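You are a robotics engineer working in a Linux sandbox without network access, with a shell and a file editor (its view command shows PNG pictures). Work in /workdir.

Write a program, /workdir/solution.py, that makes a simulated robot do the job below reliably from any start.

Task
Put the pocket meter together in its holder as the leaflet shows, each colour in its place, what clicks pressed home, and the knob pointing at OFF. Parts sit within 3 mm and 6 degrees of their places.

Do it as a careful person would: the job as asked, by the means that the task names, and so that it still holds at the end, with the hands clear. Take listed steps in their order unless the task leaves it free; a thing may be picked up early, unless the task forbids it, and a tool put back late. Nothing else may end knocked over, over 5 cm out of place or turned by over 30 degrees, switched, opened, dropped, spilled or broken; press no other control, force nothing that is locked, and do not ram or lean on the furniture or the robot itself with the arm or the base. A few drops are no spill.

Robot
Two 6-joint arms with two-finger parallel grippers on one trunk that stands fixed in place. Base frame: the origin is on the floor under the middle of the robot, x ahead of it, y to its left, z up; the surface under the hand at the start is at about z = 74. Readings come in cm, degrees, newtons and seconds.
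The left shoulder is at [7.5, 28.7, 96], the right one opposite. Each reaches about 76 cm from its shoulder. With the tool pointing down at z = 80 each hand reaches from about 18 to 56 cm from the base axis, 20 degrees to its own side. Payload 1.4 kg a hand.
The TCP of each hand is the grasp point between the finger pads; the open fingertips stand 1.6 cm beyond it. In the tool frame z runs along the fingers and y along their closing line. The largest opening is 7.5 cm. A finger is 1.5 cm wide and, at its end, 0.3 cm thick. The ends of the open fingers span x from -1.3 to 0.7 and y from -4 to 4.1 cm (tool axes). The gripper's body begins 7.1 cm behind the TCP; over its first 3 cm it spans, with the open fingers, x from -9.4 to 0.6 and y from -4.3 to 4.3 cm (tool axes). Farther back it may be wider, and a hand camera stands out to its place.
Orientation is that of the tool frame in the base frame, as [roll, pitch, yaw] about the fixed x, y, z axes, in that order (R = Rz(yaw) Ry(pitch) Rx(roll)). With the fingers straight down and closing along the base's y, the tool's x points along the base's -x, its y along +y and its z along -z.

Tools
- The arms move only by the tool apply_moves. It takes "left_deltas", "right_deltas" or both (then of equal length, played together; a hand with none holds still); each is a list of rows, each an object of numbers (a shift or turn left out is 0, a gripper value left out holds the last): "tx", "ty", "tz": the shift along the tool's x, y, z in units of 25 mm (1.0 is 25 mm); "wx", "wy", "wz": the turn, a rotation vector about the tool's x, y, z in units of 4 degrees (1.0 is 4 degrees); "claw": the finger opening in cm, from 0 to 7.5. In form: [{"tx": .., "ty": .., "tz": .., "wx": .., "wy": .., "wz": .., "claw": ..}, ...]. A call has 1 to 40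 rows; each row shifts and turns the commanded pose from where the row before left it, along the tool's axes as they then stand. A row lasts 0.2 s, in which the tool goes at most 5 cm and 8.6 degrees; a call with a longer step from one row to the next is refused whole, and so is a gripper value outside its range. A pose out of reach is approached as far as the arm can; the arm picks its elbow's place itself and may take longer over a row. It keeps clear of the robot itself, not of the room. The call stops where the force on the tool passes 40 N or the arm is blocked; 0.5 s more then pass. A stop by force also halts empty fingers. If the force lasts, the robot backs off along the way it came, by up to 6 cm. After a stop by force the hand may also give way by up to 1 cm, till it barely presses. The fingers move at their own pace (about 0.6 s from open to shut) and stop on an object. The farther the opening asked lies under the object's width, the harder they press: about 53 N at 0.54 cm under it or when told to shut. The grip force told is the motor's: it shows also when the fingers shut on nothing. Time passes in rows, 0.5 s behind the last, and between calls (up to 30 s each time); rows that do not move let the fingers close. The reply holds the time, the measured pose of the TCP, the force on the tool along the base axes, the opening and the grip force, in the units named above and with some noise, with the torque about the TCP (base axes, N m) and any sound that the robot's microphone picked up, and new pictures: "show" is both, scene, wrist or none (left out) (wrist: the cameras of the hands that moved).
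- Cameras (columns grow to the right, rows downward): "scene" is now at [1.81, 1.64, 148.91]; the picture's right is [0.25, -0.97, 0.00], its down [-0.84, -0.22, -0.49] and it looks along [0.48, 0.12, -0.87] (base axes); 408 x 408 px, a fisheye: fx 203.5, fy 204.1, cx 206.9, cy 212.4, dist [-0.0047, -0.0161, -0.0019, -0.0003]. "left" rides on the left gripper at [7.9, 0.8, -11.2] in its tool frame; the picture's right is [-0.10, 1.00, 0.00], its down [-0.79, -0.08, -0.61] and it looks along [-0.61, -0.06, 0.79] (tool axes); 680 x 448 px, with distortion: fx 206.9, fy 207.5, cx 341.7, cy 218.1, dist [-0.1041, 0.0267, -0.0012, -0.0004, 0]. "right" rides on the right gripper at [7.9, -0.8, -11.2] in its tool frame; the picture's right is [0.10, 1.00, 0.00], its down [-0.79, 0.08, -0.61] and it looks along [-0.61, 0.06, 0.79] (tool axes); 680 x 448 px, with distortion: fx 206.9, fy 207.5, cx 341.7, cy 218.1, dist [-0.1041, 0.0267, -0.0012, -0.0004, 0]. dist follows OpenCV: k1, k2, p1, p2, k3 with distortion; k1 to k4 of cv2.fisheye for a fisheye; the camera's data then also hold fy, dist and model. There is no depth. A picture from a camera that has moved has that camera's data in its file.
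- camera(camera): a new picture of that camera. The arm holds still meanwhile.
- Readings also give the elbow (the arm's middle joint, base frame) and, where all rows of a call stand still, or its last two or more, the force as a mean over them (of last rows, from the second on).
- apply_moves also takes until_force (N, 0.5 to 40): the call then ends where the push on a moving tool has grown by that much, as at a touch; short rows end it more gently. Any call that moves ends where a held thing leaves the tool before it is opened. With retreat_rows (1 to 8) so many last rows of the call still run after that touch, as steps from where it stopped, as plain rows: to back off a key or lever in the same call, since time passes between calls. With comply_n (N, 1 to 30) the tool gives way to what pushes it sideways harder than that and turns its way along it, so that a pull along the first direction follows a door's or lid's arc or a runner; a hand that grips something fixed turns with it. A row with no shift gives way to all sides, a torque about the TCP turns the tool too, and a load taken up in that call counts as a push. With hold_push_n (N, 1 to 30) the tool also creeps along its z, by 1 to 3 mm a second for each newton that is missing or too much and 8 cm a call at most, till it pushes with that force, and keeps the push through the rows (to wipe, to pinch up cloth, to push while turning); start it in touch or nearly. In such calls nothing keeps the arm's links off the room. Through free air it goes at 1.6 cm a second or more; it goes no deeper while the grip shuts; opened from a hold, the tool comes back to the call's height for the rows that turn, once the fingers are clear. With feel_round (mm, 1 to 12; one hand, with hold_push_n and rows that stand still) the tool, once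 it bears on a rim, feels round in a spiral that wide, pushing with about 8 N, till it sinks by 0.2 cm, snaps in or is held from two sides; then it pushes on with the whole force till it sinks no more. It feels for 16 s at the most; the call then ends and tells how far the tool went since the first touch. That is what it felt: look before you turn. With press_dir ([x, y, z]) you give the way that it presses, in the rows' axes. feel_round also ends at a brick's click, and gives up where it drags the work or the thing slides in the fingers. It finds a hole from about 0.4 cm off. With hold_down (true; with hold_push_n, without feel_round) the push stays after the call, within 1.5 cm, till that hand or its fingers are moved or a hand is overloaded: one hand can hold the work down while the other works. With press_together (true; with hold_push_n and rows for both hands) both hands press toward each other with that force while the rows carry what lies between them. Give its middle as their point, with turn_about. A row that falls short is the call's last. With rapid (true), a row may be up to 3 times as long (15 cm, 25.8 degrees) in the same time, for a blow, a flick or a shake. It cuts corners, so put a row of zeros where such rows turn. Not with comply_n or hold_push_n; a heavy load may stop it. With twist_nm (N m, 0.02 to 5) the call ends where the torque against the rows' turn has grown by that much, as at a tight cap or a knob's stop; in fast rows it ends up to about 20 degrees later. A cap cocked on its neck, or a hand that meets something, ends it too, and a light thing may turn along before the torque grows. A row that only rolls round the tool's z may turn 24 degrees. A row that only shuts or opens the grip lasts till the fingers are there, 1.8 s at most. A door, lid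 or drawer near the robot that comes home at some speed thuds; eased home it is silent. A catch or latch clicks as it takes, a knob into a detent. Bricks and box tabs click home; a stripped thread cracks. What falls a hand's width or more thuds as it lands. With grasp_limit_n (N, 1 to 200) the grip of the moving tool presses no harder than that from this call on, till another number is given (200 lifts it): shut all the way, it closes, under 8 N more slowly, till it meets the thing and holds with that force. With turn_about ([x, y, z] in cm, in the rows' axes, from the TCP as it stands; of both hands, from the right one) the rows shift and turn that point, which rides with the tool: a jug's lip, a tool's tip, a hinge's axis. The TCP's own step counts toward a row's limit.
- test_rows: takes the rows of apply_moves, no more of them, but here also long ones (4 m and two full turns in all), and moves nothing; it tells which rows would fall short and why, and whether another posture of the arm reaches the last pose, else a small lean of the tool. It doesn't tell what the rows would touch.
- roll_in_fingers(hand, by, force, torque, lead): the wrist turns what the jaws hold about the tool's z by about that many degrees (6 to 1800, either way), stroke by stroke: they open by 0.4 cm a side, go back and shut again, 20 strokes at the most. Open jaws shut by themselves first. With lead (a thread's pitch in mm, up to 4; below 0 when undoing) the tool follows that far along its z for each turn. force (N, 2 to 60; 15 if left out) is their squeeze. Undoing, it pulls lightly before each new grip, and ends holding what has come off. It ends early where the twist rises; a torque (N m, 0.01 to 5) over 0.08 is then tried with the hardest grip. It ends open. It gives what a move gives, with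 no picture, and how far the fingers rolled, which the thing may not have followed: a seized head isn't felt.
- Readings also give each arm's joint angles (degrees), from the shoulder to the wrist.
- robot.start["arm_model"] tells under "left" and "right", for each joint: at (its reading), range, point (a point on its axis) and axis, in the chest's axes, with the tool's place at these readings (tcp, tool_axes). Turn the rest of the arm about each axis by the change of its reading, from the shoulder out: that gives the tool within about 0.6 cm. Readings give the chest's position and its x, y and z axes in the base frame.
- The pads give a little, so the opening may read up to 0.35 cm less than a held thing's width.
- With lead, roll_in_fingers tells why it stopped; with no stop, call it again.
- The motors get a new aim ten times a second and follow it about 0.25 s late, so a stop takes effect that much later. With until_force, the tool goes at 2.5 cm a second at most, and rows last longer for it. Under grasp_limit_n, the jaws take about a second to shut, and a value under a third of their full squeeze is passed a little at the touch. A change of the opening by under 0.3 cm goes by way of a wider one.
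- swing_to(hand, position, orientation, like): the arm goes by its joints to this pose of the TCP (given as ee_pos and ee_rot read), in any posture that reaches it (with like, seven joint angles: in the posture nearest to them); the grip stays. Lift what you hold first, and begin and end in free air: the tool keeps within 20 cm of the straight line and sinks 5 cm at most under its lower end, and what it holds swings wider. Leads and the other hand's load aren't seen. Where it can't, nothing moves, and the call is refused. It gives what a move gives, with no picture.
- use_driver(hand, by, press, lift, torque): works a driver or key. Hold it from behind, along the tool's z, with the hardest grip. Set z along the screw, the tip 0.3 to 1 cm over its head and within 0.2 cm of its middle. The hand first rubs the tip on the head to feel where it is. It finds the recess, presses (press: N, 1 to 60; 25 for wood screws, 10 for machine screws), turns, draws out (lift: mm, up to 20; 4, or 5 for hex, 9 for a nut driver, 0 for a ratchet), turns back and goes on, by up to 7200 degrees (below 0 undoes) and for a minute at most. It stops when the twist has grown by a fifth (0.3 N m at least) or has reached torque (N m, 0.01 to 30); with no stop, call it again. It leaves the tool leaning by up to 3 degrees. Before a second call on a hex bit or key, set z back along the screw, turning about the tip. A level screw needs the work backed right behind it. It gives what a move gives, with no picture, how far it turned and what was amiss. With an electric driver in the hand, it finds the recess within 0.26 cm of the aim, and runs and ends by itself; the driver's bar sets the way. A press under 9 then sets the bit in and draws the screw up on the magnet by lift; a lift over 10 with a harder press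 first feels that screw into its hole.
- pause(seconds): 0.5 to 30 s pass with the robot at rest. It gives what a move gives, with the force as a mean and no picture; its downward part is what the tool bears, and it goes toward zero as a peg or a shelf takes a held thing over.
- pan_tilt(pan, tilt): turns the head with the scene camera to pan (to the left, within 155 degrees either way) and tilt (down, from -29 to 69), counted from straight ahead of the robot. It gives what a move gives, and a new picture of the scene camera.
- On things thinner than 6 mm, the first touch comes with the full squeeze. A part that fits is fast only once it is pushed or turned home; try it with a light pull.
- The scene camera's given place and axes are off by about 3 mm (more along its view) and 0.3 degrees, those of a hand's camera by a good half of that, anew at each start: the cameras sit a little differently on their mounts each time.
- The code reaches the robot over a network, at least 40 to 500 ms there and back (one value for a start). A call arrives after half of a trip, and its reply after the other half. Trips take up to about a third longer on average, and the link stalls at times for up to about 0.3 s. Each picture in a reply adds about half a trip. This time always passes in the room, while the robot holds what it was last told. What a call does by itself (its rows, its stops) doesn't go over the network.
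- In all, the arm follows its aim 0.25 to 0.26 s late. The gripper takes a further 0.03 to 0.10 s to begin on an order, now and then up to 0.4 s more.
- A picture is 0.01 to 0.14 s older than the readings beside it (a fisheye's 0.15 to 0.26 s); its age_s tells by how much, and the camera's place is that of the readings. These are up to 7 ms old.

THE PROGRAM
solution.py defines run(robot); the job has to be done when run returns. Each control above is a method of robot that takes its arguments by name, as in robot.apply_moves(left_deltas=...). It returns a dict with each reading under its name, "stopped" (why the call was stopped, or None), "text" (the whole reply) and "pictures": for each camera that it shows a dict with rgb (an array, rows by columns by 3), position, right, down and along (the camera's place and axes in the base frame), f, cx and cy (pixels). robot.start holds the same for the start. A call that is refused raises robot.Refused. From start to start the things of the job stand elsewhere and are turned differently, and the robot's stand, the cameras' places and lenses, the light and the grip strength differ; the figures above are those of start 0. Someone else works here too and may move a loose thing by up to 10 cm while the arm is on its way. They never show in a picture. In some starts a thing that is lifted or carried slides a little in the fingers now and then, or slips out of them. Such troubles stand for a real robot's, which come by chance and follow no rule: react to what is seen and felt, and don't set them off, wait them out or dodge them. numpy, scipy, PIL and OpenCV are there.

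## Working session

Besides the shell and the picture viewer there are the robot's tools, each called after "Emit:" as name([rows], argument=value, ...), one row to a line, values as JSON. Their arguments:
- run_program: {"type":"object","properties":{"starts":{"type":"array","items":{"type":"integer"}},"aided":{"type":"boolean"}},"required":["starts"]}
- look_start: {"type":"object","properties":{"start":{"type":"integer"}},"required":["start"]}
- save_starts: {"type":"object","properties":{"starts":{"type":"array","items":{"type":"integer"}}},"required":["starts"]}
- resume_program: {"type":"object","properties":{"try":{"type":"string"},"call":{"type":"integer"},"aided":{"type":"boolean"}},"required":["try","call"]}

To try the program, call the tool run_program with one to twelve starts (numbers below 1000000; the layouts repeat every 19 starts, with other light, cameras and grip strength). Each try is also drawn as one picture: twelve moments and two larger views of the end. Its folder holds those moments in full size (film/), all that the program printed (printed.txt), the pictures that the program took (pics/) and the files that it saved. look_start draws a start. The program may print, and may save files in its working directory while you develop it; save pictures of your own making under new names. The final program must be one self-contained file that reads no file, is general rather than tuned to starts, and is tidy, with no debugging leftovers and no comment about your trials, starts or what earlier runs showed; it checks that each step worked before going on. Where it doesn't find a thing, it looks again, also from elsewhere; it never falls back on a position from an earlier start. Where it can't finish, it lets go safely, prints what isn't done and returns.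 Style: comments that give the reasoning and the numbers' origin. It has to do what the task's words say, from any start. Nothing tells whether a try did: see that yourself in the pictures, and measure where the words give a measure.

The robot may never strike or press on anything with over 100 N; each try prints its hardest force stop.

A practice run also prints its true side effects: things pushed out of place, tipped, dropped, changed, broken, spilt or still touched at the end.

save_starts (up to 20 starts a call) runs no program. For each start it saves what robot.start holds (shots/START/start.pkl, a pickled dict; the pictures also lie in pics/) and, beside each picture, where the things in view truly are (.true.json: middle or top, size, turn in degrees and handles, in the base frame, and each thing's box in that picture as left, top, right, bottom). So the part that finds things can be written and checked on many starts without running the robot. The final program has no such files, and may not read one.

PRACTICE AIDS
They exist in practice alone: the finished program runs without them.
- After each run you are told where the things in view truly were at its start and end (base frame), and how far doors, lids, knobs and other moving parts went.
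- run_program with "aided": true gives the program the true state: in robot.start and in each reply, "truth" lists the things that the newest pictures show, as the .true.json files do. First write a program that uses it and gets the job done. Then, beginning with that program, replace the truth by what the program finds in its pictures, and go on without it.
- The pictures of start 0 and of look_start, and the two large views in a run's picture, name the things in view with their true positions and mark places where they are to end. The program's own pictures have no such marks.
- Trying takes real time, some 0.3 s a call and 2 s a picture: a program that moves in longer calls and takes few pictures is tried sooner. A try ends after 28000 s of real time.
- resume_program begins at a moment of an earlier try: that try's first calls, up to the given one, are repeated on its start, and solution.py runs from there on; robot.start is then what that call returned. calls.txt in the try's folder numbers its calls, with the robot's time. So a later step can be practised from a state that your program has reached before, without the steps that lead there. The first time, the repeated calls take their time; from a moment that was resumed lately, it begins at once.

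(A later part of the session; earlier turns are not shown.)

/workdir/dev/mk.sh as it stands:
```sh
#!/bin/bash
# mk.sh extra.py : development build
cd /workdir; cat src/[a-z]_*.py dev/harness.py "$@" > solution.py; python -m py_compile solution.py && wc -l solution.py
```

```bash
cd /workdir; cat src/f_bench.py
```

```text
# ---------------------------------------------------------------- what lies where

LYING = (0.3, 0.3, 0.02, 0.3, 0.3, 10)                  # doubt about a new pose on a known support
ANYHOW = (0.3, 0.3, 0.15, 12, 12, 12)                   # and on an unknown one
CREEP = np.diag(np.square((0.01, 0.01, 0.001, 0.01, 0.01, 0.1)))       # added between two pictures


class Failure(Exception):
    """A step can't be done."""


def upright_turns(name):
    period = 15 if name in ROUND else 180 if name in TWO_WAY else 360
    return [flat(0, 0, 0, yaw) for yaw in range(0, period, 15)]


def heights(bodies, points, sense=1):
    """The top of the bodies over points, or (sense -1) their underside; infinite beside them."""
    eye = np.r_[points.mean(0)[:2], TABLE + sense * 3000]
    rays = np.c_[points[:, :2], np.full(len(points), TABLE)] - eye
    rays /= np.linalg.norm(rays, axis=1)[:, None]
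    return eye[2] + rays[:, 2] * cast(bodies, eye, rays)[0]


def lift_to_rest(shape, T, bodies):
    """By how much a shape must rise to rest on the bodies; it takes the lowest place within 2 mm."""
    steps = np.arange(-shape.radius, shape.radius, max(0.15, shape.radius / 25))
    points = apply(T, shape.middle) + np.stack(np.meshgrid(steps, steps, [0]), -1).reshape(-1, 3)
    under = heights([(shape, T)], points, -1)
    points, under = points[np.isfinite(under)], under[np.isfinite(under)]
    return min((heights(bodies, points + (x, y, 0)).clip(TABLE) - under).max() for x in (-0.2, 0, 0.2) for y in (-0.2, 0, 0.2))


class Bench:
    """The things on the table. Its frame is the base frame as the scene camera places the holder."""

    def __init__(self):
        self.things = {'table': Thing('table', flat(40, 0, TABLE))}

    def __getitem__(self, name):
        return self.things[name]

    def but(self, *names):
        return [thing for name, thing in self.things.items() if name not in names and not thing.missed]

    def find_furniture(self, view, name, centre, reach):
        """Holder, parts boards and leaflet stand on the table and roughly face the robot."""
        shape, others = SHAPES[name], self.but(name)
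        turns = [flat(0, 0, 0, yaw) for yaw in range(-30, 31, 6)]
        for merit, T in hunt(view, bodies_of(others), shape, turns, np.r_[centre[:2], TABLE + shape.middle[2]], reach)[:1]:
            thing = Thing(name, T, (1, 1, 1e-3, 1e-3, 1e-3, 5))
            adjust(view, [thing], others, rounds=((4, 3), (2, 2)))
            log('furniture', name, merit, thing.score, thing.T[:3, 3], yaw_of(thing.T))  #DBG
            if thing.score > 0.4:
                # The scene camera is good to some 3 mm and a degree between neighbouring things.
                thing.spread = np.diag(np.square((0.3, 0.3, 1e-3, 1e-3, 1e-3, 1.5)))
                self.things[name] = thing

    def furnish(self, view):
        """Enters the furniture that a picture of the scene camera shows; tells whether that is all."""
        view.balance(bodies_of(self.but()), np.array([40, 20, TABLE]))
        if 'holder' not in self.things:
            self.find_furniture(view, 'holder', np.array([45, 8]), 22)
        if 'holder' in self.things:
            holder = self['holder']
            holder.spread, self['table'].T = 1e-6 * np.eye(6), holder.T
            # The parts boards lie to the holder's right and left, and the leaflet stands behind it.
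            for name, side, reach in (('mat', (-3, -17, 0), 12), ('tray', (-3, 17, 0), 12), ('leaflet', (29, 4, 0), 20)):
                if name not in self.things:
                    self.find_furniture(view, name, apply(holder.T, side), reach)
        return all(name in self.things for name in FURNITURE + ('leaflet',))

    def trust(self, name):
        return self[name].trust if name in self.things and not self[name].missed else 0.0

    def seated(self, name):
        return name in self.things and self[name].seated

    def clearance(self, points):
        """How far some points keep from all things, at least."""
        return min((apply(inv(thing.T), points) @ thing.shape.hull[:, :3].T + thing.shape.hull[:, 3]).max(1).min()
                   for thing in self.things.values())

    def loose(self):
        return [thing for thing in self.but() if thing.name in ON_MAT + ON_TRAY and not thing.seated]

    def set_down(self, view, name, T):
        """Moves a pose along the line of sight until the part rests on what stands fast."""
        shape = SHAPES[name]
        fast = bodies_of(self.but(name, *[thing.name for thing in self.loose()]))
        for _ in range(3):
            sight = apply(T, shape.middle) - view.T[:3, 3]
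            T = pose(sight * lift_to_rest(shape, T, fast) / sight[2]) @ T
        return T

    def find(self, view, name, centre, reach):
        """Searches a picture for a part within reach of a point on the table, and enters it."""
        shape, others = SHAPES[name], self.but(name)
        loose = bodies_of([thing for thing in self.loose() if thing.name != name])
        home = self['tray' if name in ON_TRAY else 'mat']
        found = []
        for merit, T in hunt(view, bodies_of(others), shape, upright_turns(name), np.r_[centre[:2], home.T[2, 3] + 0.8 + shape.middle[2]], reach):
            # Off its own parts board a find has to be twice as clear.
            at_home = (np.abs(apply(inv(home.T), T[:3, 3])) < home.shape.size / 2)[:2].all()
            found.append((merit if at_home else merit / 2, T))
        tried = []
        for merit, T in sorted(found, key=lambda entry: -entry[0])[:20]:
            if len(tried) == 5 or merit < 0.55 * max([m for m, _ in tried], default=0):
                break
            T = self.set_down(view, name, T)
            sight = apply(T, shape.middle) - view.T[:3, 3]
            if cast(loose, view.T[:3, 3], sight[None] / norm(sight))[2][0] < 0 \
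                    and all(norm(gap(T, t.T)[:2]) > 0.6 or abs(gap(T, t.T)[5]) > 25 for _, t in tried):
                tried.append((merit, Thing(name, T, LYING)))
                adjust(view, [tried[-1][1]], others, rounds=((4, 3), (2, 2)))
        if not tried:
            log('find', name, 'nothing')  #DBG
            return False
        merit, best = max(tried, key=lambda entry: entry[1].score + entry[0])
        best = self.settle(view, best)
        log('find', name, 'merit', merit, 'score', best.score, best.points, best.T[:3, 3], yaw_of(best.T), tilt_of(best.T), np.round([(m, t.score) for m, t in tried], 2).tolist())  #DBG
        best.trust = best.score + merit
        if best.score < 0.5 or best.trust < max(0.9, self.trust(name)):
            return False
        self.things[name] = best
        return True

    def settle(self, view, best):
        """Tries whether a part leans on something, or lies the other way round."""
        name, others, level = best.name, self.but(best.name), best
        if best.score < 0.65 and best.points > 80 and name in ON_MAT:
            middle = apply(level.T, level.shape.middle)
            for tilt in ((0, 0), (20, 0), (-20, 0), (0, 20), (0, -20)):
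                thing = Thing(name, pose(middle, (*tilt, 0)) @ pose(-middle) @ level.T, ANYHOW)
                adjust(view, [thing], others, rounds=((6, 4), (4, 3)))
                thing = Thing(name, self.set_down(view, name, thing.T), ANYHOW)
                adjust(view, [thing], others, rounds=((3, 2),))
                if thing.score > max(best.score, level.score + 0.15):
                    best = thing
        if name not in ROUND + TWO_WAY:
            flipped = best.T @ flat(*2 * best.shape.middle[:2], 0, 180)
            around = apply(best.T, best.shape.points)
            if misfit(view, bodies_of(others) + [(best.shape, flipped)], around) < misfit(view, bodies_of(others + [best]), around):
                best = Thing(name, flipped, LYING if tilt_of(flipped) < 3 else ANYHOW)
                adjust(view, [best], others, rounds=((4, 3), (2, 2)))
        return best

    def align(self, view):
        """Coarse: moves the view so that the furniture appears where it stands."""
        best, start = (-1, view.T), view.T
        for name in sorted(FURNITURE, key=lambda name: norm(self[name].T[:3, 3] - start[:3, 3]))[:2]:
            view.T, thing = start, self[name]
            for _, T in hunt(view, bodies_of([self['table']]), thing.shape, [flat(0, 0, 0, yaw_of(thing.T) + a) for a in range(-12, 13, 4)],
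                             apply(thing.T, thing.shape.middle), 7)[:1]:
                view.T = thing.T @ inv(T) @ start
                copies = [Thing(name, self[name].T, (0.2, 0.2, 1e-3, 1e-3, 1e-3, 1)) for name in FURNITURE]
                adjust(view, copies, self.but(*FURNITURE), (view.T, np.diag(np.square((2, 2, 2, 4, 4, 4)))), ((12, 8), (5, 3)))
                best = max(best, (mean_score(copies), view.T), key=lambda entry: entry[0])
        view.T = best[1]

    def look(self, arm, push=0):
        """Takes a picture with a hand's camera and corrects the arm and the things in view. A push
        bends the arm by about 0.25 mm a newton, which it must not learn."""
        view = arm.picture()
        view.T, spread = camera = raised(view.T, 0.025 * push), view.spread + bool(push) * np.diag(np.square(2 * REST))
        view.balance(bodies_of(self.but()), apply(arm.place(), (0, 0, 4)) * (1, 1, 0) + (0, 0, TABLE))
        near = [thing for thing in self.but('table', 'leaflet')
                if norm(thing.T[:3, 3] - view.T[:3, 3]) < 24 + 2 * thing.shape.radius]
        # How far the picture may lie from what is expected, in pixels at 20 cm.
        doubt = view.focal[0] * np.sqrt(np.trace(spread[:3, :3]) / 400 + np.radians(1) ** 2 * np.trace(spread[3:, 3:]))
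        fits = []
        for coarse in (doubt > 10, doubt <= 10):
            view.T, copies = camera[0], [copy.copy(thing) for thing in near]
            for thing in copies:
                thing.spread = thing.spread + CREEP * (thing.name != 'holder')
            if coarse:
                self.align(view)
            adjust(view, copies, self.but(*[thing.name for thing in near]), camera,
                   ((9, 6), (4, 3), (2, 2)) if doubt > 3 else ((5, 3), (2, 2)))
            fits.append((mean_score([thing for thing in copies if thing.name in FURNITURE or thing.seated]), view.T, view.spread, copies))
            log('look', arm.side, 'doubt', doubt, 'score', fits[-1][0], 'off', gap(view.T @ inv(arm.mount), camera[0] @ inv(arm.mount)), {t.name: (round(t.score, 2), t.points) for t in copies if t.score < 0.55 and t.points > 9})  #DBG
            if fits[-1][0] > 0.62:      # a right fit shows three quarters of the edges or so
                break
        score, view.T, view.spread, copies = max(fits, key=lambda fit: fit[0])
        if score < 0.4:
            return None
        self.things.update({thing.name: thing for thing in copies})
        if not push:
            arm.learn(view)
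        self.review(view, [thing for thing in copies if thing.name not in FURNITURE])
        return view

    def review(self, view, things):
        """Looks for parts that are not where they were: first nudged, then moved by up to 11 cm."""
        for old in things:
            if old.score > 0.5 or old.points < 25:
                continue
            if old.seated:
                thing = Thing(old.name, old.T, (0.1, 0.1, 0.2, 2, 2, 2))
                adjust(view, [thing], self.but(old.name), rounds=((5, 3), (2, 2)))
                log('review seated', old.name, old.score, thing.score, gap(thing.T, old.T))  #DBG
                if thing.score > max(0.55, old.score + 0.12):
                    old.T, old.spread = thing.T, thing.spread
                continue
            thing = Thing(old.name, old.T, LYING if tilt_of(old.T) < 3 else ANYHOW)
            adjust(view, [thing], self.but(old.name), rounds=((7, 4), (3, 2)))
            thing = self.settle(view, thing)
            log('review', old.name, old.score, thing.score, gap(thing.T, old.T))  #DBG
            if thing.score > max(0.55, old.score + 0.1):
                thing.trust, self.things[old.name] = old.trust, thing
            elif old.score < 0.33:
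                old.missed = True
                self.find(view, old.name, old.T[:3, 3], 11)

    def fit_load(self, view, arm, sigma):
        """Measures the held part against the camera. Gives it as a thing in the tool's frame."""
        tool, riders = view.T @ inv(arm.mount), view.riders
        thing = Thing(arm.held.name, tool @ arm.grip)
        axes = block_diag(tool[:3, :3], tool[:3, :3])
        thing.spread = axes @ np.diag(np.square(sigma)) @ axes.T
        view.riders = riders[:3]
        # The fingers leave a quarter to a half of the light between them; 3 cm away all is back.
        darkest = min(0.2 + 0.07 * arm.width, 0.45)
        view.shade = lambda points: np.interp(apply(inv(tool), points)[:, 0], (0, 1, 3), (darkest, 0.58, 1))
        adjust(view, [thing], self.but(), rounds=((6, 4), (3, 2), (2,)) if max(sigma) > 3 else ((3, 2), (2,)))
        view.riders, view.shade, thing.T = riders, None, inv(tool) @ thing.T
        return thing


def mean_score(things):
    return sum(thing.score * thing.points for thing in things) / max(sum(thing.points for thing in things), 30)
```

```bash
cd /workdir; cat src/g_plan.py
```

```text
# ---------------------------------------------------------------- where each part belongs, and how it is held

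class Part:
    """base, seat: the thing that it goes on, and where on that
    entry: how far above its seat it first meets something that it must fit
    point, depth: its spot between the pads, and how far the fingertips reach below that
    widths: its width for each yaw of the hand that has faces to grip
    shifts: how far along its faces the fingers may be set
    stops: for a part that may come to rest on a stop or rib inside its seat, how high that is"""

    def __init__(self, base, seat, entry, point, depth, widths, shifts=(0,), clicks=True, stops=0.0):
        self.base, self.seat, self.entry, self.clicks, self.stops = base, pose(seat), entry, clicks, stops
        self.point, self.depth, self.widths, self.shifts = point, depth, widths, shifts
        self.mouth = max(0.8 * entry, 1.3 * stops)      # any higher, and it is on the rim

    def tool(self, yaw, lean, shift):
        """The tool's pose in the part's frame. The more it leans, the nearer the part lies to the
        fingertips' lower corner, so that the pads still cover it."""
        x = 0.008 * lean
        drop = (0.6 - abs(x)) * abs(np.sin(np.radians(lean)))
        z = FINGER[0, 0] - (self.depth - drop) / np.cos(np.radians(lean))
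        return flat(*self.point, yaw) @ hand((shift, 0, 0), 0, lean) @ pose((-x, 0, -z))


def all_round(diameter):
    return dict.fromkeys(range(0, 360, 15), diameter)


# In the leaflet's order, with its colours and sides.
PARTS = {
    'battery': Part('holder', (-3.0, 0, 0.81), 2.25, (0, 0, 1.25), 0.55, {0: 4.9, 90: 2.62, 180: 4.9, 270: 2.62}, stops=0.68),
    'board': Part('holder', (0, 0, 2.62), 0.45, (0.6, 0, 0.7), 0.4, all_round(0.68), clicks=False),
    'white fuse': Part('board', (-3.39, 1.3, 0.56), 0.45, (0, 0, 0.31), 0.27, {0: 0.6, 180: 0.6}, (0, -0.1, -0.2), stops=0.42),
    'orange fuse': Part('board', (-3.39, -1.3, 0.56), 0.45, (0, 0, 0.31), 0.27, {0: 0.6, 180: 0.6}, (0, -0.1, -0.2), stops=0.42),
    'white button': Part('board', (6.6, 1.3, 1.0), 0.56, (0, 0, 0.85), 0.45, all_round(1.08)),
    'black button': Part('board', (6.6, -1.3, 1.0), 0.56, (0, 0, 0.85), 0.45, all_round(1.08)),
    'rotor': Part('board', (0.6, 0, 0.18), 0.95, (0, 0, 0.97), 0.42, all_round(1.55), clicks=False),
    'display': Part('board', (4.2, 0, 0.16), 0.35, (0, 0, 0.95), 0.35, {0: 4.4, 90: 2.4, 180: 4.4, 270: 2.4}, clicks=False),
    'front shell': Part('holder', (0, 0, 2.8), 0.85, (0, 0, 1.2), 0.6, {0: 6.0, 180: 6.0}),
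    'knob': Part('front shell', (0.58, 0, 1.15), 0.65, (0, 0, 1.7), 0.42, {0: 0.9, 90: 2.8, 180: 0.9, 270: 2.8}),
    'black collar': Part('front shell', (-6.6, 1.3, 1.8), 0.62, (0, 0, 0.65), 0.35, all_round(1.56)),
    'red collar': Part('front shell', (-6.6, -1.3, 1.8), 0.62, (0, 0, 0.65), 0.35, all_round(1.56)),
}
LEANS = (-24, -18, -12, -6, 0, 8, 16, 24, 30, 36, 41)
TRAVEL = TABLE + 7.5        # the finished meter, the tallest thing in the way, stands 6.1 high
RELAY_COST = 12             # what setting a part down on the way counts for, against cramped grips
MARGINS, MARGIN_COSTS = (0, 0.08, 0.16, 0.24, 0.32), (np.inf, 20, 8, 3, 1, 0)
FINGER_POINTS = np.array([(x, y, z) for a, b, count in ((0, 1, 14), (1, 2, 8))
                          for z, x0, x1, y0, y1 in np.linspace(FINGER[a], FINGER[b], count)
                          for x in np.linspace(x0, x1, 9) for y in (y0, y1)])
# Edges of the gripper's body, the camera and the wrist.
HAND_POINTS = np.array([(x, s * y, z) for s in np.linspace(-1, 1, 5) for x, y, z in
                        ((-9.4, 5.0, -6.5), (0.9, 5.0, -6.5), (-9.4, 6.5, -12), (10.5, 3.0, -9.5), (-9.4, 4.5, -22))])


def symmetries(name):
    return range(0, 360, 15 if name in ROUND else 180 if name in TWO_WAY else 360)


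def seat_of(bench, name):
    """Where a part belongs, turned as nearly as it may be to how it lies now."""
    seat = bench[PARTS[name].base].T @ PARTS[name].seat
    turn = yaw_of(inv(seat) @ bench[name].T)
    return seat @ flat(0, 0, 0, turn - wrap(turn, symmetries(name).step))


def apart(thing, T):
    """How far the farthest point of a thing lies from where it would in another pose."""
    return np.linalg.norm(apply(thing.T, thing.shape.points) - apply(T, thing.shape.points), axis=1).max()


def unseated(bench, name):
    """Whether a part has left its seat; on the rim, one of its edges lies over 4 mm too high."""
    return name in PARTS and apart(bench[name], seat_of(bench, name)) > 0.35


def entered(bench, name):
    """Whether a part that clicks lies past the rim of its seat, so that it only wants pressing."""
    off = gap(bench[name].T, seat_of(bench, name))
    return PARTS[name].clicks and norm(off[:2]) < 0.35 and off[2] < PARTS[name].mouth and norm(off[3:]) < 20


def aloft(T, bodies):
    """The tool's pose raised so that hand and load clear all on the table."""
    return raised(T, max(0, TRAVEL - min(apply(T @ own, shape.points)[:, 2].min() for shape, own in bodies)))


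def relief(bodies, xs, ys):
    """Heights above the table over a grid."""
    points = np.stack(np.meshgrid(xs, ys, [0], indexing='ij'), -1).reshape(-1, 3)
    return np.maximum(heights(bodies, points) - TABLE, -9).reshape(len(xs), len(ys))


def round_patch(radius):
    return cv2.getStructuringElement(cv2.MORPH_ELLIPSE, (2 * round(radius) + 1,) * 2)


class Site:
    """A pose of a part, and what it costs to have a hand on it there. The surroundings are kept
    as heights along the part's own upright, since that is the way the fingers come and go."""
    CELL, HALF = 0.08, 80

    def __init__(self, bench, name, T, entry=0.0):
        self.name, self.part, self.T, self.entry = name, PARTS[name], T, entry
        self.bench, self.strains, self.squeezes = bench, {}, {}
        level = flat(0, 0, TABLE) @ inv(T)
        steps = self.CELL * np.arange(-self.HALF, self.HALF + 1)
        top = relief([(thing.shape, level @ thing.T) for thing in bench.things.values() if thing.name != name], steps, steps)
        self.reliefs = [cv2.dilate(top, round_patch(margin / self.CELL)) + min(margin, 0.1) for margin in MARGINS]

    def cost(self, arm, grip, width):
        """For a grip (yaw, lean, shift), with the fingers so far open."""
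        if (arm, grip) not in self.strains:
            self.strains[arm, grip] = self.strain(arm, self.part.tool(*grip))
        if np.isinf(self.strains[arm, grip]):
            return np.inf
        if (grip, width) not in self.squeezes:
            self.squeezes[grip, width] = self.squeeze(self.part.tool(*grip), width)
        return self.strains[arm, grip] + self.squeezes[grip, width]

    def squeeze(self, H, width):
        points = apply(H, np.vstack([(FINGER_POINTS + (0, width / 2, 0)) * (1, side, 1) for side in SIDES]))
        i, j = (points[:, :2] / self.CELL + self.HALF).round().astype(int).clip(0, 2 * self.HALF).T
        return MARGIN_COSTS[sum((points[:, 2] > top[i, j]).all() for top in self.reliefs)]

    def strain(self, arm, H):
        """An arm likes room to its joints' limits, a bent elbow and a straight wrist."""
        T = self.T @ H
        room = arm.room(T)
        if room < 3:
            return np.inf
        room = min(room, arm.room(aloft(T, [(SHAPES[self.name], inv(H))])) + 2)
        if room < 3 or self.bench.clearance(apply(T, HAND_POINTS)) < 1.0:
            return np.inf
        q = arm.joints(T)
        return (max(0, 14 - room) / 4) ** 2 + (max(0, 65 - q[2]) / 15) ** 2 + (q[5] / 70) ** 2 + ((q[4] - 90) / 25) ** 2


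class Plan:
    """The cheapest way for one arm to take a part at one site and to put it down at another,
    where it lies turned against them by `turns`. H is the tool's pose in the part's frame.
    final: the goal is the part's seat; entered: it is in there already and only wants pressing."""
    final = entered = False

    def __init__(self, arms, source, target, turns=(0, 0)):
        part, self.cost, self.source, self.target = source.part, np.inf, source, target
        for arm, lean, shift in itertools.product(arms, LEANS, part.shifts):
            # At about 12 degrees of lean the wrist stands right over the fingertips.
            own = ((lean - 12) / 12) ** 2 + 3 * abs(shift)
            for yaw, width in part.widths.items():
                taking, spare = min((price + source.cost(arm, ((yaw + turns[0]) % 360, lean, shift), width + spare), spare)
                                    for spare, price in ((1.0, 0), (0.7, 1), (0.4, 4)))
                if own + taking >= self.cost:
                    continue
                putting, spin = min((target.cost(arm, ((yaw + turns[1] + spin) % 360, lean, shift), width + 0.2), spin)
                                    for spin in symmetries(source.name))
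                if own + taking + putting < self.cost:
                    self.cost, self.arm, self.H = own + taking + putting, arm, part.tool(yaw, lean, shift)
                    self.spin, self.grip = flat(0, 0, 0, turns[1] + spin), ((yaw + turns[1] + spin) % 360, lean, shift)
                    self.goal, self.first_grip = target.T @ self.spin, ((yaw + turns[0]) % 360, lean, shift)
                    self.width, self.opening = width, width + spare
                    self.info = (arm.side, round(self.cost, 1), 'yaw', round(yaw_of(source.T) + yaw) % 360, round(yaw_of(self.goal) + yaw) % 360, 'lean', lean, spare, shift, self.goal[:3, 3].round(1))  #DBG

    def turn_back(self):
        """Makes the place where the part was taken its goal."""
        self.final, self.target, self.grip, self.goal = False, self.source, self.first_grip, self.source.T


def resting_places(bench, name):
    """Free level spots on the table or the parts boards, first those that both arms reach best,
    as (extra cost, site). The knob stands best in its ring; elsewhere it balances on its stem."""
    cell = 0.25
    xs, ys = np.arange(26, 56, cell), np.arange(-20, 24, cell)
    top = relief(bodies_of([thing for thing in bench.things.values() if thing.name != name]), xs, ys)
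    patch = round_patch((np.hypot(*SHAPES[name].size[:2]) / 2 + 0.7) / cell)
    free = (cv2.dilate(top, patch) - cv2.erode(top, patch) < 0.05) & (top > -0.1) & (top < 0.9)
    spots = []
    for i, j in sorted(np.argwhere(free), key=lambda ij: np.hypot(xs[ij[0]] - 39, 0.7 * ys[ij[1]])):
        if len(spots) < 5 and all(np.hypot(xs[i] - x, ys[j] - y) > 5 for x, y, _ in spots):
            spots.append((xs[i], ys[j], TABLE + top[i, j]))
    places = [(10 * (name == 'knob'), Site(bench, name, pose(spot))) for spot in spots]
    in_ring = bench['mat'].T @ pose((*RING, 0.88))
    if name == 'knob' and all(norm(gap(thing.T, in_ring)[:2]) > thing.shape.radius + 1.5
                              for thing in bench.loose() if thing.name != name):
        places.append((0, Site(bench, name, in_ring, 0.68)))
    return places


def make_plan(bench, arms, name):
    """Straight to the seat if that comes easy; else to a place where the part can be taken anew."""
    part = PARTS[name]
    source, seat = Site(bench, name, bench[name].T, 0.7), Site(bench, name, bench[part.base].T @ part.seat, part.entry)
    best = Plan(arms, source, source if entered(bench, name) else seat)
    best.final, best.entered, least = True, entered(bench, name), best.cost
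    if least > RELAY_COST + 2 and name in ON_MAT and not best.entered:
        for extra, place in resting_places(bench, name):
            for turn in range(0, symmetries(name).step, 15):
                first = Plan(arms, source, place, (0, turn))
                if first.cost + extra + RELAY_COST < least:
                    total = first.cost + extra + RELAY_COST + Plan(arms, place, seat, (turn, 0)).cost
                    if total < least:
                        best, least = first, total
    best.total = least  #DBG
    if np.isinf(least):
        raise Failure('no arm can take it from where it lies')
    return best
```

```bash
cd /workdir; cat src/h_job.py; cat dev/harness.py dev/main.py
```

```text
# ---------------------------------------------------------------- the job

GRIP_FORCE = 25
HOVER = 1.2                 # fingertips that have come down to this height over their grip touch nothing yet
GAP = 0.7                   # degrees of shoulder, about 5 mm, left to go while a part is lined up
# Where to aim beside the seat, try by try, in the tool's axes: the camera is least sure along x.
SEEKING = ((0, 0), (0, 0), (0.09, 0), (-0.09, 0), (0, 0.07), (0, -0.07))


class Job:
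    def __init__(self, robot):
        self.robot, self.bench = robot, Bench()
        self.arms = self.left, self.right = Arm(robot, 'left'), Arm(robot, 'right')
        self.active = self.plan = None

    # ---- getting about

    @staticmethod
    def parked(arm):
        """Out at the arm's own side, clear of the other arm and of the scene camera's view."""
        return hand((24, 48 * arm.sign, 98), 45 * arm.sign)

    def travel(self, arm, T, **options):
        """Up, across, and to a stop above T."""
        up = aloft(arm.place(), arm.bodies())
        if arm.astray:
            arm.through([up])
            arm.swing(up)
        arm.through([up] * int(norm(gap(up, arm.place())) > 0.3) + [aloft(T, arm.bodies())], **options)

    def use(self, arm):
        if self.active not in (arm, None):
            self.travel(self.active, self.parked(self.active))
        self.active = arm
        return arm

    def view_from(self, arm, point, distance):
        """Looks at a point on the table, or as nearly at it as the arm reaches."""
        towards = np.r_[(point - shoulder(arm.sign))[:2], 0]
        yaw = 0.5 * np.degrees(np.arctan2(towards[1], towards[0]))
        for back, lean in itertools.product(range(0, 30, 4), (10, 15, 20, 25, 30, 35, 5, 0, -5)):
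            T = hand(point - back * towards / norm(towards), yaw, lean) @ pose((0, 0, -distance))
            if arm.room(T) > 8 and self.bench.clearance(apply(T, HAND_POINTS)) > 3:
                self.travel(self.use(arm), T, claw=7.5)
                return self.bench.look(arm)
        return None

    # ---- finding things

    def survey(self):
        bench = self.bench
        for arm in self.arms:
            arm.swing(self.parked(arm))
        for pan, tilt in ((12, 60), (12, 48), (-10, 60), (35, 60)):
            if bench.furnish(View(self.robot.pan_tilt(pan=pan, tilt=tilt)['pictures']['scene'])):
                break
        if not all(name in bench.things for name in FURNITURE):
            raise Failure('the holder or a parts board is nowhere to be seen')
        for arm, support, names in ((self.left, 'tray', ON_TRAY), (self.right, 'mat', ON_MAT)):
            middle = apply(bench[support].T, (0, 0, 1))
            # The first picture shows the holder too, and so teaches the arm where it truly is.
            self.view_from(arm, (middle + bench['holder'].T[:3, 3]) / 2, 20)
            for shift in (0, -6, 6):
                view = self.view_from(arm, middle + (shift, 0, 0), 15)
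                for name in names:
                    if view and bench.trust(name) < 1.15:
                        bench.find(view, name, middle, 12.5 if support == 'mat' else 8)
                if min(bench.trust(name) for name in names) >= 1.15:
                    break

    def search(self, name):
        """Looks for a part from above its last place, and then from above all the others."""
        bench = self.bench
        home = bench['tray' if name in ON_TRAY else 'mat'].T
        spots = [bench[name].T[:3, 3] * (1, 1, 0) + (0, 0, TABLE + 1)] if name in bench.things else []
        spots += [apply(home, (x, 0, 1)) for x in (0, -7, 7)] + [apply(bench['holder'].T, (x, 0, 1)) for x in (0, -14)]
        for spot in spots:
            view = self.view_from(self.left if spot[1] > 4 else self.right, spot, 13)
            if bench.trust(name) or view and bench.find(view, name, spot, 12):
                return
        raise Failure('it is nowhere to be seen')

    # ---- taking a part

    def pick(self, name):
        """Takes a part up, and sets the plan for it."""
        bench = self.bench
        for _ in range(6):
            if not bench.trust(name):
                self.search(name)
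            plan = self.plan = make_plan(bench, self.arms, name)
            planned = {thing.name: thing.T for thing in bench.loose()}
            log('PLAN', name, plan.final, plan.info)  #DBG
            arm = self.use(plan.arm)
            self.travel(arm, bench[name].T @ plan.H, claw=plan.opening)
            if self.reach_for(name, plan, planned) and self.grasp(name, plan):
                return
        raise Failure('it could not be gripped')

    def undisturbed(self, name, planned):
        """Whether the part and its neighbours still lie as they did for the plan."""
        bench = self.bench
        if not bench.trust(name):
            return False
        near = [thing for thing in bench.loose() if norm(gap(thing.T, bench[name].T)[:2]) < 6]
        return all(thing.name in planned and norm(gap(thing.T, planned[thing.name]) * (1, 1, 1, 0.05, 0.05, 0.05)) < 0.5
                   for thing in near)

    def reach_for(self, name, plan, planned):
        """Brings the open fingers down round the part."""
        bench, arm = self.bench, plan.arm
        for height, pace in ((HOVER, 2.0), (0, 0.6)):
            if not (bench.look(arm) and self.undisturbed(name, planned)):
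                return False
            arm.through([bench[name].T @ pose((0, 0, height)) @ plan.H], pace)
        T = bench[name].T @ plan.H
        log('  down', gap(arm.place(), T))  #DBG
        if gap(arm.place(), T)[2] > 0.4:        # a finger has landed on something
            return False
        arm.trim(T, np.eye(4), 0.1, 30 if name in ROUND else 2, rise=0.08)
        log('  trimmed', gap(arm.place(), T))  #DBG
        return True

    def grasp(self, name, plan):
        """Shuts the fingers, and measures the part in them while it still lies."""
        bench, arm, part = self.bench, plan.arm, PARTS[name]
        arm.claw(0, grasp_limit_n=GRIP_FORCE)
        log('  shut', arm.width, plan.width, arm.reply[arm.side + '_grip_force'])  #DBG
        lying = bench[name].T
        if not plan.width - 0.3 < arm.width < plan.width + 0.2:
            arm.claw(plan.opening)
            return False
        H = plan.H
        if len(part.widths) > 4:        # a round grip leaves the part's turn as it is
            H = flat(*part.point, yaw_of(inv(lying) @ arm.place() @ inv(H))) @ inv(pose(part.point)) @ H
        # The pads centre the part and set it square; it keeps its place along them.
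        slip = gap(inv(arm.place()) @ lying @ H, np.eye(4)) * (1, 0, 1, 0, 1, 0)
        arm.held, arm.grip = bench.things.pop(name), nudge(np.eye(4), slip) @ inv(H)
        view = bench.look(arm)
        if view:
            before = arm.grip  #DBG
            arm.grip = bench.fit_load(view, arm, (0.06, 0.02, 0.03, 0.5, 1, 2 if name == 'board' else 0.5)).T
            log('  grip', 'slip', slip, 'fit', gap(arm.grip, before), 'dz', gap(arm.load(), lying))  #DBG
        if not plan.entered:
            arm.through([pose(lying[:3, 2] * 1.5) @ arm.place()], 0.6)
        return True

    # ---- putting it down

    def watch_load(self, plan, push=0):
        """Looks at the seat, and whether the part still lies in the fingers as it did. Gives its pose."""
        bench, arm = self.bench, plan.arm
        if arm.width < plan.width - 0.3:
            raise Dropped('the fingers are empty')
        view = bench.look(arm, push)
        if not view:
            return raised(arm.load(), 0.025 * push)
        # Only a big part shows its tilt well. A push slides it along the fingers only; given more
        # freedom, a part that its seat half hides would fit in many a wrong pose.
        along, tilt = (0.02, 1) if push else (0.2, 6 if arm.held.shape.radius > 1.8 else 1.5)
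        steady = bench.fit_load(view, arm, (0.02, 0.01, 0.01, 0.2, 0.3, 0.5))
        slid = bench.fit_load(view, arm, (along, 0.02, 0.4, 0.5, tilt, 3))
        log('  load', steady.score, gap(steady.T, arm.grip), slid.score, gap(slid.T, arm.grip), 'SLID' * (slid.score > max(1.2 * steady.score, 0.45)))  #DBG
        arm.grip = (slid if slid.score > max(1.2 * steady.score, 0.45) else steady).T
        return view.T @ inv(arm.mount) @ arm.grip

    def goal(self, name, plan):
        part = PARTS[name]
        return self.bench[part.base].T @ part.seat @ plan.spin if plan.final else plan.goal

    def line_up(self, name, plan, offset):
        """Brings the load to where a turn of the shoulder alone takes it into the mouth of its seat.
        The seats forgive about 1 mm; the demands ease as the tries go on."""
        arm = plan.arm
        for slack in np.linspace(1, 2, 6) * (1 if plan.final else 2):
            heading = 30 if name in ROUND else np.degrees(0.04 * slack / arm.held.shape.radius)
            mouth = pose(offset) @ raised(self.goal(name, plan), plan.target.entry)
            turns, shifts = arm.turns_to(mouth, arm.grip, heading)
            if abs(turns[LIFT] - GAP - 0.1) > 0.5 or np.abs(turns[PITCH:]).max() > 1.5:
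                arm.through([arm.place(arm.joints(mouth @ inv(arm.grip)) - GAP * ONLY_LIFT)], 2.0)
            elif turns[ROLL] or shifts[PITCH:].max() > 0.05 * slack:
                arm.trim(mouth, arm.grip, 0.035 * slack, heading)
            else:
                return True
            self.watch_load(plan)
        return arm.turns_to(mouth, arm.grip, 30)[1][PITCH:].max() < 0.2

    def insert(self, name, plan, offset):
        """One try at the seat; tells whether the part went in."""
        arm = plan.arm
        if not self.line_up(name, plan, offset):
            return False
        goal, arm.snapped = pose(offset) @ self.goal(name, plan), False
        home = arm.sink(goal, plan.target.entry, 3 if plan.final else 1)
        log('  in', gap(arm.load(), goal), arm.reply[arm.side + '_contact_force'], arm.width, arm.snapped)  #DBG
        if not plan.final:
            return gap(arm.load(), goal)[2] < 0.3
        if gap(arm.load(), goal)[2] > PARTS[name].mouth:
            return False
        return self.press_home(name, plan, home) if PARTS[name].clicks else self.height(name, plan, 3) < 0.17

    def height(self, name, plan, push):
        """How high the load stands over its seat under a push; the camera sees past the arm's bending."""
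        seen, goal = self.watch_load(plan, push), self.goal(name, plan)
        log('  height', gap(seen, goal)[2])  #DBG
        return min(gap(seen, goal)[2], gap(plan.arm.load(), goal)[2] + 0.12 + 0.025 * push)

    def press_home(self, name, plan, about):
        """Presses harder and harder till a click is heard; the stiffest catch takes 12 to 17 N.
        Gives up only on the rim: a pull on a part that is past it would lift what it sits on.
        A part that may rest on a stop is shoved to and fro under little weight, till it drops off."""
        arm, part = plan.arm, PARTS[name]
        axis = self.bench[part.base].T[:3, 0]
        for down, along in [(7, 0), (12, 0), (17, 0)] + [(3, 6), (17, 1), (3, -6), (17, -1)] * bool(part.stops) + [(22, 0)]:
            if arm.snapped:
                break
            if down < 7:
                arm.ease()
            arm.press(about, down * DOWN + along * axis)
            log(f'  press{down}', gap(arm.load(), self.goal(name, plan)), arm.reply[arm.side + '_contact_force'], arm.width, arm.snapped)  #DBG
            if down == 7 and not (arm.snapped or plan.entered) and self.height(name, plan, down) > part.mouth:
                return False
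        arm.ease()
        return True

    def put(self, name, plan):
        """Takes the held part to its goal and leaves it there. Tells whether it got there."""
        arm = plan.arm
        if plan.entered:
            arm.snapped = False
            self.press_home(name, plan, arm.joints(raised(arm.place(), gap(self.goal(name, plan), arm.load())[2])))
            self.release(name, plan)
            return True
        self.travel(arm, self.goal(name, plan) @ inv(arm.grip))
        self.watch_load(plan)
        for x, y in SEEKING:
            tool = arm.place()
            if self.insert(name, plan, (x * tool[:3, 0] + y * tool[:3, 1]) * (1, 1, 0)) or not self.withdraw(name, plan):
                self.release(name, plan)
                return True
        return False

    def withdraw(self, name, plan):
        """Lifts the load off its seat for a new try. If what it sits on comes along, the load
        was in after all: then both go back down, and the answer is no."""
        arm, before = plan.arm, self.goal(name, plan)
        arm.through([raised(arm.place(), before[2, 3] + plan.target.entry + 0.7 - arm.load()[2, 3])], 1.0)
        self.watch_load(plan)
        if gap(self.goal(name, plan), before)[2] < 0.25:
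            return True
        log('CAME ALONG', name, gap(self.goal(name, plan), before))  #DBG
        back = nudge(arm.load(), gap(before, self.goal(name, plan)) * (1, 1, 1, 0, 0, 0))
        arm.press(arm.sink(back, 0, 3), 7 * DOWN)
        arm.ease()
        self.watch_load(plan)
        return False

    def let_go(self, arm):
        """Enters the load as lying where the hand has it."""
        thing, thing.T = arm.held, arm.load()
        arm.held, self.bench.things[thing.name] = None, thing
        thing.spread = np.diag(np.square(LYING))
        return thing

    def release(self, name, plan):
        """Opens as far as the neighbours allow, draws back, and looks whether the part sits."""
        bench, arm, part = self.bench, plan.arm, PARTS[name]
        spare = next((s for s in (1.0, 0.7, 0.45) if plan.target.squeeze(part.tool(*plan.grip), plan.width + s) <= 3), 0.3)
        thing = self.let_go(arm)
        thing.T, thing.seated = self.goal(name, plan), plan.final
        if plan.final:
            thing.spread = np.diag(np.square((0.06, 0.06, 0.06, 0.5, 0.5, 1e-3 if name in ROUND else 1.5)))
        arm.claw(plan.width + spare)
        arm.through([raised(arm.place(), 1.5), raised(arm.place(), 3.5)], 1.0)
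        view = bench.look(arm)
        sure = arm.snapped or not part.clicks
        if plan.final and view:
            self.check_seat(view, name, sure)
        # No click: a finger may have been in the way, so it gets one more press with the freest grip.
        # Not every click is heard, though; after that second press the picture alone decides.
        if not (sure or plan.entered):
            bench[name].seated = False

    def check_seat(self, view, name, sure=True):
        """Counts a part as loose if a picture shows it better off its seat, or not at all. It has to
        show that clearly, and by 3 mm, where touch or hearing said otherwise."""
        thing, seat = self.bench[name], seat_of(self.bench, name)
        home, seen = Thing(name, seat, (0.04, 0.04, 0.04, 0.3, 0.3, 1)), Thing(name, thing.T, (0.1, 0.1, 0.3, 4, 4, 4))
        for guess in (home, seen):
            adjust(view, [guess], self.bench.but(name), rounds=((5, 3), (2, 2)))
        log('SEAT', name, self.active.snapped, home.score, home.points, gap(home.T, seat), seen.score, gap(seen.T, seat))  #DBG
        far, better = (0.3, 0.1) if sure else (0.2, 0.04)
        if apart(seen, seat) > far and seen.score > home.score + better or home.points > 25 and home.score < 0.25:
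            log('NOT SEATED', name)  #DBG
            thing.T, thing.spread, thing.seated = seen.T, np.diag(np.square(ANYHOW)), False

    # ---- the whole

    def fit(self, name):
        """Gets a part home, and starts anew from wherever it is when that goes wrong."""
        for _ in range(12):
            if self.bench.seated(name):
                return
            try:
                if not self.active.held:
                    self.restore(PARTS[name].base)
                    self.pick(name)
                if not self.put(name, self.plan):
                    log('BACK', name)  #DBG
                    self.plan.turn_back()
            except (Interrupted, self.robot.Refused) as trouble:
                log('INTERRUPTED', name, trouble)  #DBG
                if isinstance(trouble, Dropped) and self.active.held:
                    self.let_go(self.active).missed = True
        if not self.bench.seated(name):
            raise Failure('it would not go home')

    def restore(self, name):
        """Seats a part anew that has been knocked out of place, unless the rotor covers its handle."""
        bench = self.bench
        if unseated(bench, name) and not (name == 'board' and bench.seated('rotor')):
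            log('RESTORE', name, gap(bench[name].T, seat_of(bench, name)))  #DBG
            riders = [other for other, part in PARTS.items()
                      if part.base == name and other in bench.things and (bench.seated(other) or entered(bench, other))]
            bench[name].seated = False
            self.fit(name)
            for other in riders:
                bench[other].T = seat_of(bench, other)

    def inspect(self):
        """A last look from above at the front shell and at what sits on it, the knob's arrow included."""
        bench = self.bench
        view = self.view_from(self.active, bench['front shell'].T[:3, 3], 8)
        for name, part in PARTS.items():
            if view and 'front shell' in (name, part.base):
                self.check_seat(view, name)

    def retire(self):
        """Sets down what is still held, where it was taken, and takes the hands away."""
        arm = self.active
        with contextlib.suppress(Interrupted, self.robot.Refused):
            if arm and arm.held:
                self.travel(arm, self.plan.source.T @ inv(arm.grip))
                arm.through([self.plan.source.T @ inv(arm.grip)], 0.6, until_force=8)
        with contextlib.suppress(Interrupted, self.robot.Refused):
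            if arm and arm.held:
                arm.claw(arm.width + 0.6)
                self.let_go(arm)
            self.use(None)


def run(robot):
    job = Job(robot)
    step = 'looking round'
    try:
        job.survey()
        for step in PARTS:
            job.fit(step)
        job.inspect()
        for step in PARTS:
            if PARTS[step].base == 'front shell':
                job.fit(step)
    except (Failure, Interrupted, robot.Refused) as trouble:
        print(f'Stopped at {step}: {trouble}.')
    job.retire()
    missing = [name for name in PARTS if not job.bench.seated(name)]
    print('Not in place: ' + ', '.join(missing) + '.' if missing else 'The meter is together, with the knob at OFF.')


# ---------------------------------------------------------------- development harness
import os, pickle, time, json, sys, traceback
np.set_printoptions(suppress=True, linewidth=220, precision=2)
cv2.setNumThreads(1)
class Rec:
    """Counts and records the calls."""
    def __init__(s, robot, n=0):
        s.robot, s.start, s.Refused, s.n, s.t = robot, robot.start, robot.Refused, n, 0
        s.f = open('calls.pkl', 'wb'); s.dump('start', {}, robot.start)
    def dump(s, name, kw, r):
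        r = dict(r)
        if r.get('pictures'): r['pictures'] = {c: {k: v for k, v in p.items() if k != 'rgb'} for c, p in r['pictures'].items()}
        pickle.dump((s.n, name, kw, r), s.f); s.f.flush()
    def __getattr__(s, name):
        if name.startswith('_'): raise AttributeError(name)
        def call(**kw):
            if s.n > globals().get('CFG', {}).get('maxcalls', 640): raise RuntimeError('too many calls')
            try: r = getattr(s.robot, name)(**kw)
            except s.Refused as e:
                log('REFUSED', name, e); raise
            s.n += 1; s.t = r.get('t', s.t); s.dump(name, kw, r)
            if r.get('stopped'): log('STOPPED', r['stopped'])
            extra = {k: r[k] for k in r if k not in s.start and 'joints allow' not in k and 'mean force' not in k and k != 'stops so far'}
            if extra and name not in ('test_rows', 'camera'): log('EXTRA', extra)
            return r
        return call
REC = None
def log(*a):
    with open('log.txt', 'a') as f:
        print(f'[{REC.n} {REC.t:.0f}s cpu{time.process_time():.0f}]' if REC else '', *[round(x, 2) if isinstance(x, float) else x for x in a], file=f)
def start_number(): return int(os.getcwd().split('start')[-1].split('_')[0])


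def snapshot(job, tag):
    def thing(t): return {k: v for k, v in t.__dict__.items() if k != 'shape'}
    arms = [{k: (thing(v) if k == 'held' and v else v) for k, v in a.__dict__.items() if k not in ('robot', 'reply')} for a in job.arms]
    pickle.dump((REC.n, {k: thing(t) for k, t in job.bench.things.items()}, arms, job.active and job.active.side), open(f'state_{tag}.pkl', 'wb'))
    log('SNAP', tag, 'call', REC.n)
def restore(robot, path):
    n, things, arms, active = pickle.load(open(path, 'rb'))
    def thing(d):
        t = Thing(d['name'], d['T']); t.__dict__.update(d); return t
    job = RealJob.__new__(RealJob); job.robot = robot; robot.n = n; job.bench = Bench(); job.bench.things = {k: thing(d) for k, d in things.items()}
    job.arms = []; job.plan = None
    for d in arms:
        a = Arm.__new__(Arm); a.__dict__.update(d); a.robot = robot; a.held = a.held and thing(a.held); job.arms.append(a)
    job.left, job.right = job.arms; job.active = active and getattr(job, active); job.survey = lambda: None
    return job
RealJob, real_run, real_fit = Job, run, Job.fit
def dev_fit(job, name):
    if not job.bench.seated(name):
        if list(PARTS).index(name) >= CFG.get('upto', 99): raise Failure('upto')
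        snapshot(job, name.replace(' ', '_'))
    real_fit(job, name)
Job.fit = dev_fit
real_insert = Job.insert
def dev_insert(job, name, plan, offset):
    if plan.final and name in CFG.get('bias', {}):
        offset = np.array(CFG['bias'].pop(name)); log('BIAS', name, offset)
    return real_insert(job, name, plan, offset)
Job.insert = dev_insert
def run(robot):
    global REC, CFG, Job
    REC = robot = Rec(robot)
    CFG = json.load(open('/workdir/dev/cfg.json')) if os.path.exists('/workdir/dev/cfg.json') else {}
    if CFG.get('code'): exec(CFG['code'], globals())
    if CFG.get('state'):
        class Job(RealJob):
            def __new__(cls, robot): return restore(robot, CFG['state'])
    try:
        real_run(robot)
    except Exception:
        log(traceback.format_exc()); print(traceback.format_exc()[-400:])
```

```bash
cd /workdir; export OMP_NUM_THREADS=1 OPENBLAS_NUM_THREADS=1; bash dev/mk.sh dev/main.py; cp -r src old/src025; cat dev/t_mc.py | head -50; (time MOVE=1 timeout 400 python dev/t_mc.py 13 5 2>&1 | tail -12)
```

```text
1801 solution.py
# feasibility with random arm errors; MOVE=1 also displaces the part that is next
exec(open('/workdir/dev/t_plan.py').read().split("if __name__")[0])
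rng=np.random.default_rng(int(os.environ.get('SEED',0))); MOVE=int(os.environ.get('MOVE',0))
arms=[Arm(Fake(0),s) for s in('left','right')]
for st in map(int,sys.argv[1:]):
    b=world(st); out=[]; t0=time.time()
    for n,p in PARTS.items():
        S=b[p.base].T@p.seat
        for a in arms: a.errors=np.r_[rng.normal(size=6)*(.7,1,1.2,2,2,2),rng.normal(size=3)*.4,np.zeros(6)]
        if n in b.things:
            if MOVE and n in ON_MAT and 'fuse' not in n:
                for k in range(200):
                    d=rng.uniform(-10,10,2); T=flat(*d,0)@b[n].T@flat(0,0,0,rng.uniform(-30,30)); T[2,3]=74.8 if n!='knob' else 74.8
                    if norm(d)<10 and (np.abs(apply(inv(b['mat'].T),T[:3,3]))[:2]<(10.5,8.2)).all() and lift_to_rest(SHAPES[n],T,bodies_of(b.but(n)))<.01: b[n].T=T; break
            try:
                for k in range(3):
                    pl=make_plan(b,arms,n)
                    if pl.cost>12 or k>1 or pl.info[6]>36: out.append(f"{n[:7]}:{pl.info[0][0]}{pl.info[1]}/{pl.info[6]}/{pl.info[7]}"+('' if pl.final else '>'))
                    if pl.final: break
                    b[n].T=pl.goal
            except Failure: out.append(f'{n}:NONE{b[n].T[:2,3].round(1)},{yaw_of(b[n].T):.0f}')
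        b.things[n]=Thing(n,S); b[n].seated=True
    print(st,round(time.time()-t0),' '.join(out),flush=True)
13 15 battery:r11.2/41/1.0
5 19 knob:l14.6/41/1.0
real	0m36.112s
user	0m35.058s
sys	0m0.444s
```

Emit:
run_program(starts=[165,152,153])

```text
start 165: the program ran to its end; ended at 665 s after 315 calls; force stops 0; side effects: none; picture: runs/025_start165/film.png
truly, at the start (base frame, cm): meter board middle [42.8, 22.5, 77.1], turned -118.0 degrees; display block middle [58.8, -8.8, 75.5], turned -138.0 degrees; switch rotor middle [45.9, 1.1, 75.5], turned -32.0 degrees; block battery middle [57.5, -2.6, 75.6], turned -100.0 degrees; white fuse middle [41.0, -4.7, 75.9], turned -89.0 degrees; orange fuse middle [40.9, -0.7, 75.9], turned -89.0 degrees; white button middle [40.9, -10.3, 75.5], turned 140.0 degrees; black button middle [45.3, -5.1, 75.5], turned 59.0 degrees; meter front shell middle [47.0, 30.1, 75.7], turned -118.0 degrees; range knob middle [52.6, -2.2, 75.9], turned 1.0 degrees; black socket collar middle [53.0, -6.1, 75.3], turned 138.0 degrees; red socket collar middle [44.8, -9.6, 75.3], turned 95.0 degrees; meter back shell middle [48.5, 8.0, 75.8], turned -90.0 degrees; parts board middle [49.2, -6.5, 75.0], turned -89.0 degrees; parts board middle [45.0, 26.4, 74.9], turned -118.0 degrees; folded grey t-shirt middle [46.9, -38.7, 76.9], turned -89.0 degrees
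truly, at the end (base frame, cm): meter board middle [48.5, 8.0, 77.9], turned -90.0 degrees; display block middle [52.7, 8.1, 77.5], turned -90.0 degrees; white button middle [55.1, 9.4, 78.3], turned 170.0 degrees; black button middle [55.1, 6.8, 78.3], turned 59.0 degrees; meter front shell middle [48.5, 8.0, 77.7], turned -90.0 degrees; range knob middle [49.1, 8.0, 79.0], turned -90.0 degrees; black socket collar middle [41.9, 9.3, 79.1], turned 152.0 degrees; red socket collar middle [41.9, 6.7, 79.1], turned 110.0 degrees; remote control middle [34.5, -60.5, 74.8], turned -88.0 degrees; folded grey t-shirt middle [46.9, -38.7, 76.9], turned -89.0 degrees; folded grey t-shirt middle [47.6, -38.4, 74.9], turned -91.0 degrees; mended tuner middle [50.3, -60.0, 74.9], turned -2.0 degrees; parts board middle [45.0, 26.4, 74.9], turned -118.0 degrees
The meter is together, with the knob at OFF.

start 152: the program ran to its end; ended at 754 s after 355 calls; force stops 0; side effects: none; picture: runs/025_start152/film.png
truly, at the start (base frame, cm): meter board middle [52.6, 20.1, 77.1], turned -84.0 degrees; display block middle [54.9, -2.6, 75.5], turned 58.0 degrees; switch rotor middle [48.5, -9.8, 75.5], turned -81.0 degrees; block battery middle [44.7, -3.9, 75.6], turned -67.0 degrees; white fuse middle [39.8, -8.0, 75.9], turned -87.0 degrees; orange fuse middle [39.6, -4.0, 75.9], turned -87.0 degrees; white button middle [37.3, -10.8, 75.5], turned -28.0 degrees; black button middle [42.1, -10.2, 75.5], turned -180.0 degrees; meter front shell middle [51.6, 28.8, 75.7], turned -84.0 degrees; range knob middle [50.5, -14.9, 76.0], turned -87.0 degrees; red socket collar middle [54.2, -16.9, 75.3], turned -162.0 degrees; meter back shell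 middle [48.5, 8.0, 75.8], turned -90.0 degrees; parts board middle [48.1, -9.5, 75.0], turned -87.0 degrees; parts board middle [52.1, 24.6, 74.9], turned -84.0 degrees; folded grey t-shirt middle [46.9, -38.7, 76.9], turned -89.0 degrees; folded grey t-shirt middle [47.6, -38.4, 74.9], turned -91.0 degrees
truly, at the end (base frame, cm): meter board middle [48.5, 8.0, 77.9], turned -90.0 degrees; display block middle [52.7, 8.0, 77.5], turned 90.0 degrees; switch rotor middle [49.1, 8.1, 77.5], turned -65.0 degrees; white button middle [55.1, 9.4, 78.3], turned 6.0 degrees; black button middle [55.1, 6.8, 78.3], turned -151.0 degrees; meter front shell middle [48.5, 8.0, 77.7], turned -90.0 degrees; range knob middle [49.1, 8.0, 79.0], turned -90.0 degrees; black socket collar middle [41.9, 9.3, 79.1], turned 179.0 degrees; red socket collar middle [41.9, 6.7, 79.1], turned -133.0 degrees; remote control middle [34.5, -60.5, 74.8], turned -88.0 degrees; folded grey t-shirt middle [46.9, -38.7, 76.9], turned -89.0 degrees; folded grey t-shirt middle [47.6, -38.4, 74.9], turned -91.0 degrees; mended tuner middle [50.3, -60.0, 74.9], turned -2.0 degrees; parts board middle [52.1, 24.6, 74.9], turned -84.0 degrees
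The meter is together, with the knob at OFF.

start 153: the program ran to its end; ended at 403 s after 185 calls; force stops 0; side effects: none; picture: runs/025_start153/film.png
truly, at the start (base frame, cm): meter board middle [34.3, 15.0, 77.1], turned -107.0 degrees; display block middle [45.8, -17.9, 75.5], turned -96.0 degrees; switch rotor middle [36.4, -8.2, 75.5], turned -29.0 degrees; block battery middle [47.9, -8.1, 75.6], turned 68.0 degrees; white fuse middle [30.1, -9.8, 75.9], turned -96.0 degrees; orange fuse middle [30.5, -5.8, 75.9], turned -96.0 degrees; white button middle [40.6, -14.7, 75.5], turned 62.0 degrees; black button middle [26.3, -19.4, 75.5], turned 36.0 degrees; meter front shell middle [36.9, 23.3, 75.7], turned -107.0 degrees; range knob middle [32.5, -18.0, 75.9], turned -45.0 degrees; black socket collar middle [37.3, -14.1, 75.3], turned -175.0 degrees; red socket collar middle [28.0, -16.3, 75.3], turned 21.0 degrees; parts board middle [38.1, -12.6, 75.0], turned -96.0 degrees; parts board middle [35.7, 19.3, 74.9], turned -107.0 degrees; meter back shell middle [43.5, 3.0, 75.8], turned -90.0 degrees; folded grey t-shirt middle [41.9, -43.7, 76.9], turned -89.0 degrees
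truly, at the end (base frame, cm): meter board middle [43.5, 2.9, 77.9], turned -90.0 degrees; display block middle [45.8, -17.9, 75.5], turned -96.0 degrees; switch rotor middle [36.4, -8.2, 75.5], turned -28.0 degrees; white fuse middle [40.1, 4.2, 77.5], turned -90.0 degrees; orange fuse middle [40.1, 1.6, 77.5], turned -90.0 degrees; white button middle [40.6, -14.7, 75.5], turned 62.0 degrees; black button middle [26.3, -19.5, 75.5], turned 36.0 degrees; meter front shell middle [36.9, 23.3, 75.7], turned -107.0 degrees; range knob middle [32.5, -18.1, 75.9], turned -45.0 degrees; black socket collar middle [37.3, -14.1, 75.3], turned -175.0 degrees; red socket collar middle [28.0, -16.3, 75.3], turned 21.0 degrees; folded grey t-shirt middle [41.9, -43.7, 76.9], turned -89.0 degrees; folded grey t-shirt middle [42.6, -43.4, 74.9], turned -91.0 degrees; remote control middle [29.5, -65.5, 74.8], turned -88.0 degrees; mended tuner middle [45.3, -65.0, 74.9], turned -2.0 degrees; parts board middle [35.7, 19.3, 74.9], turned -107.0 degrees
Stopped at white button: it could not be gripped.
Not in place: white button, black button, rotor, display, front shell, knob, black collar, red collar.
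```

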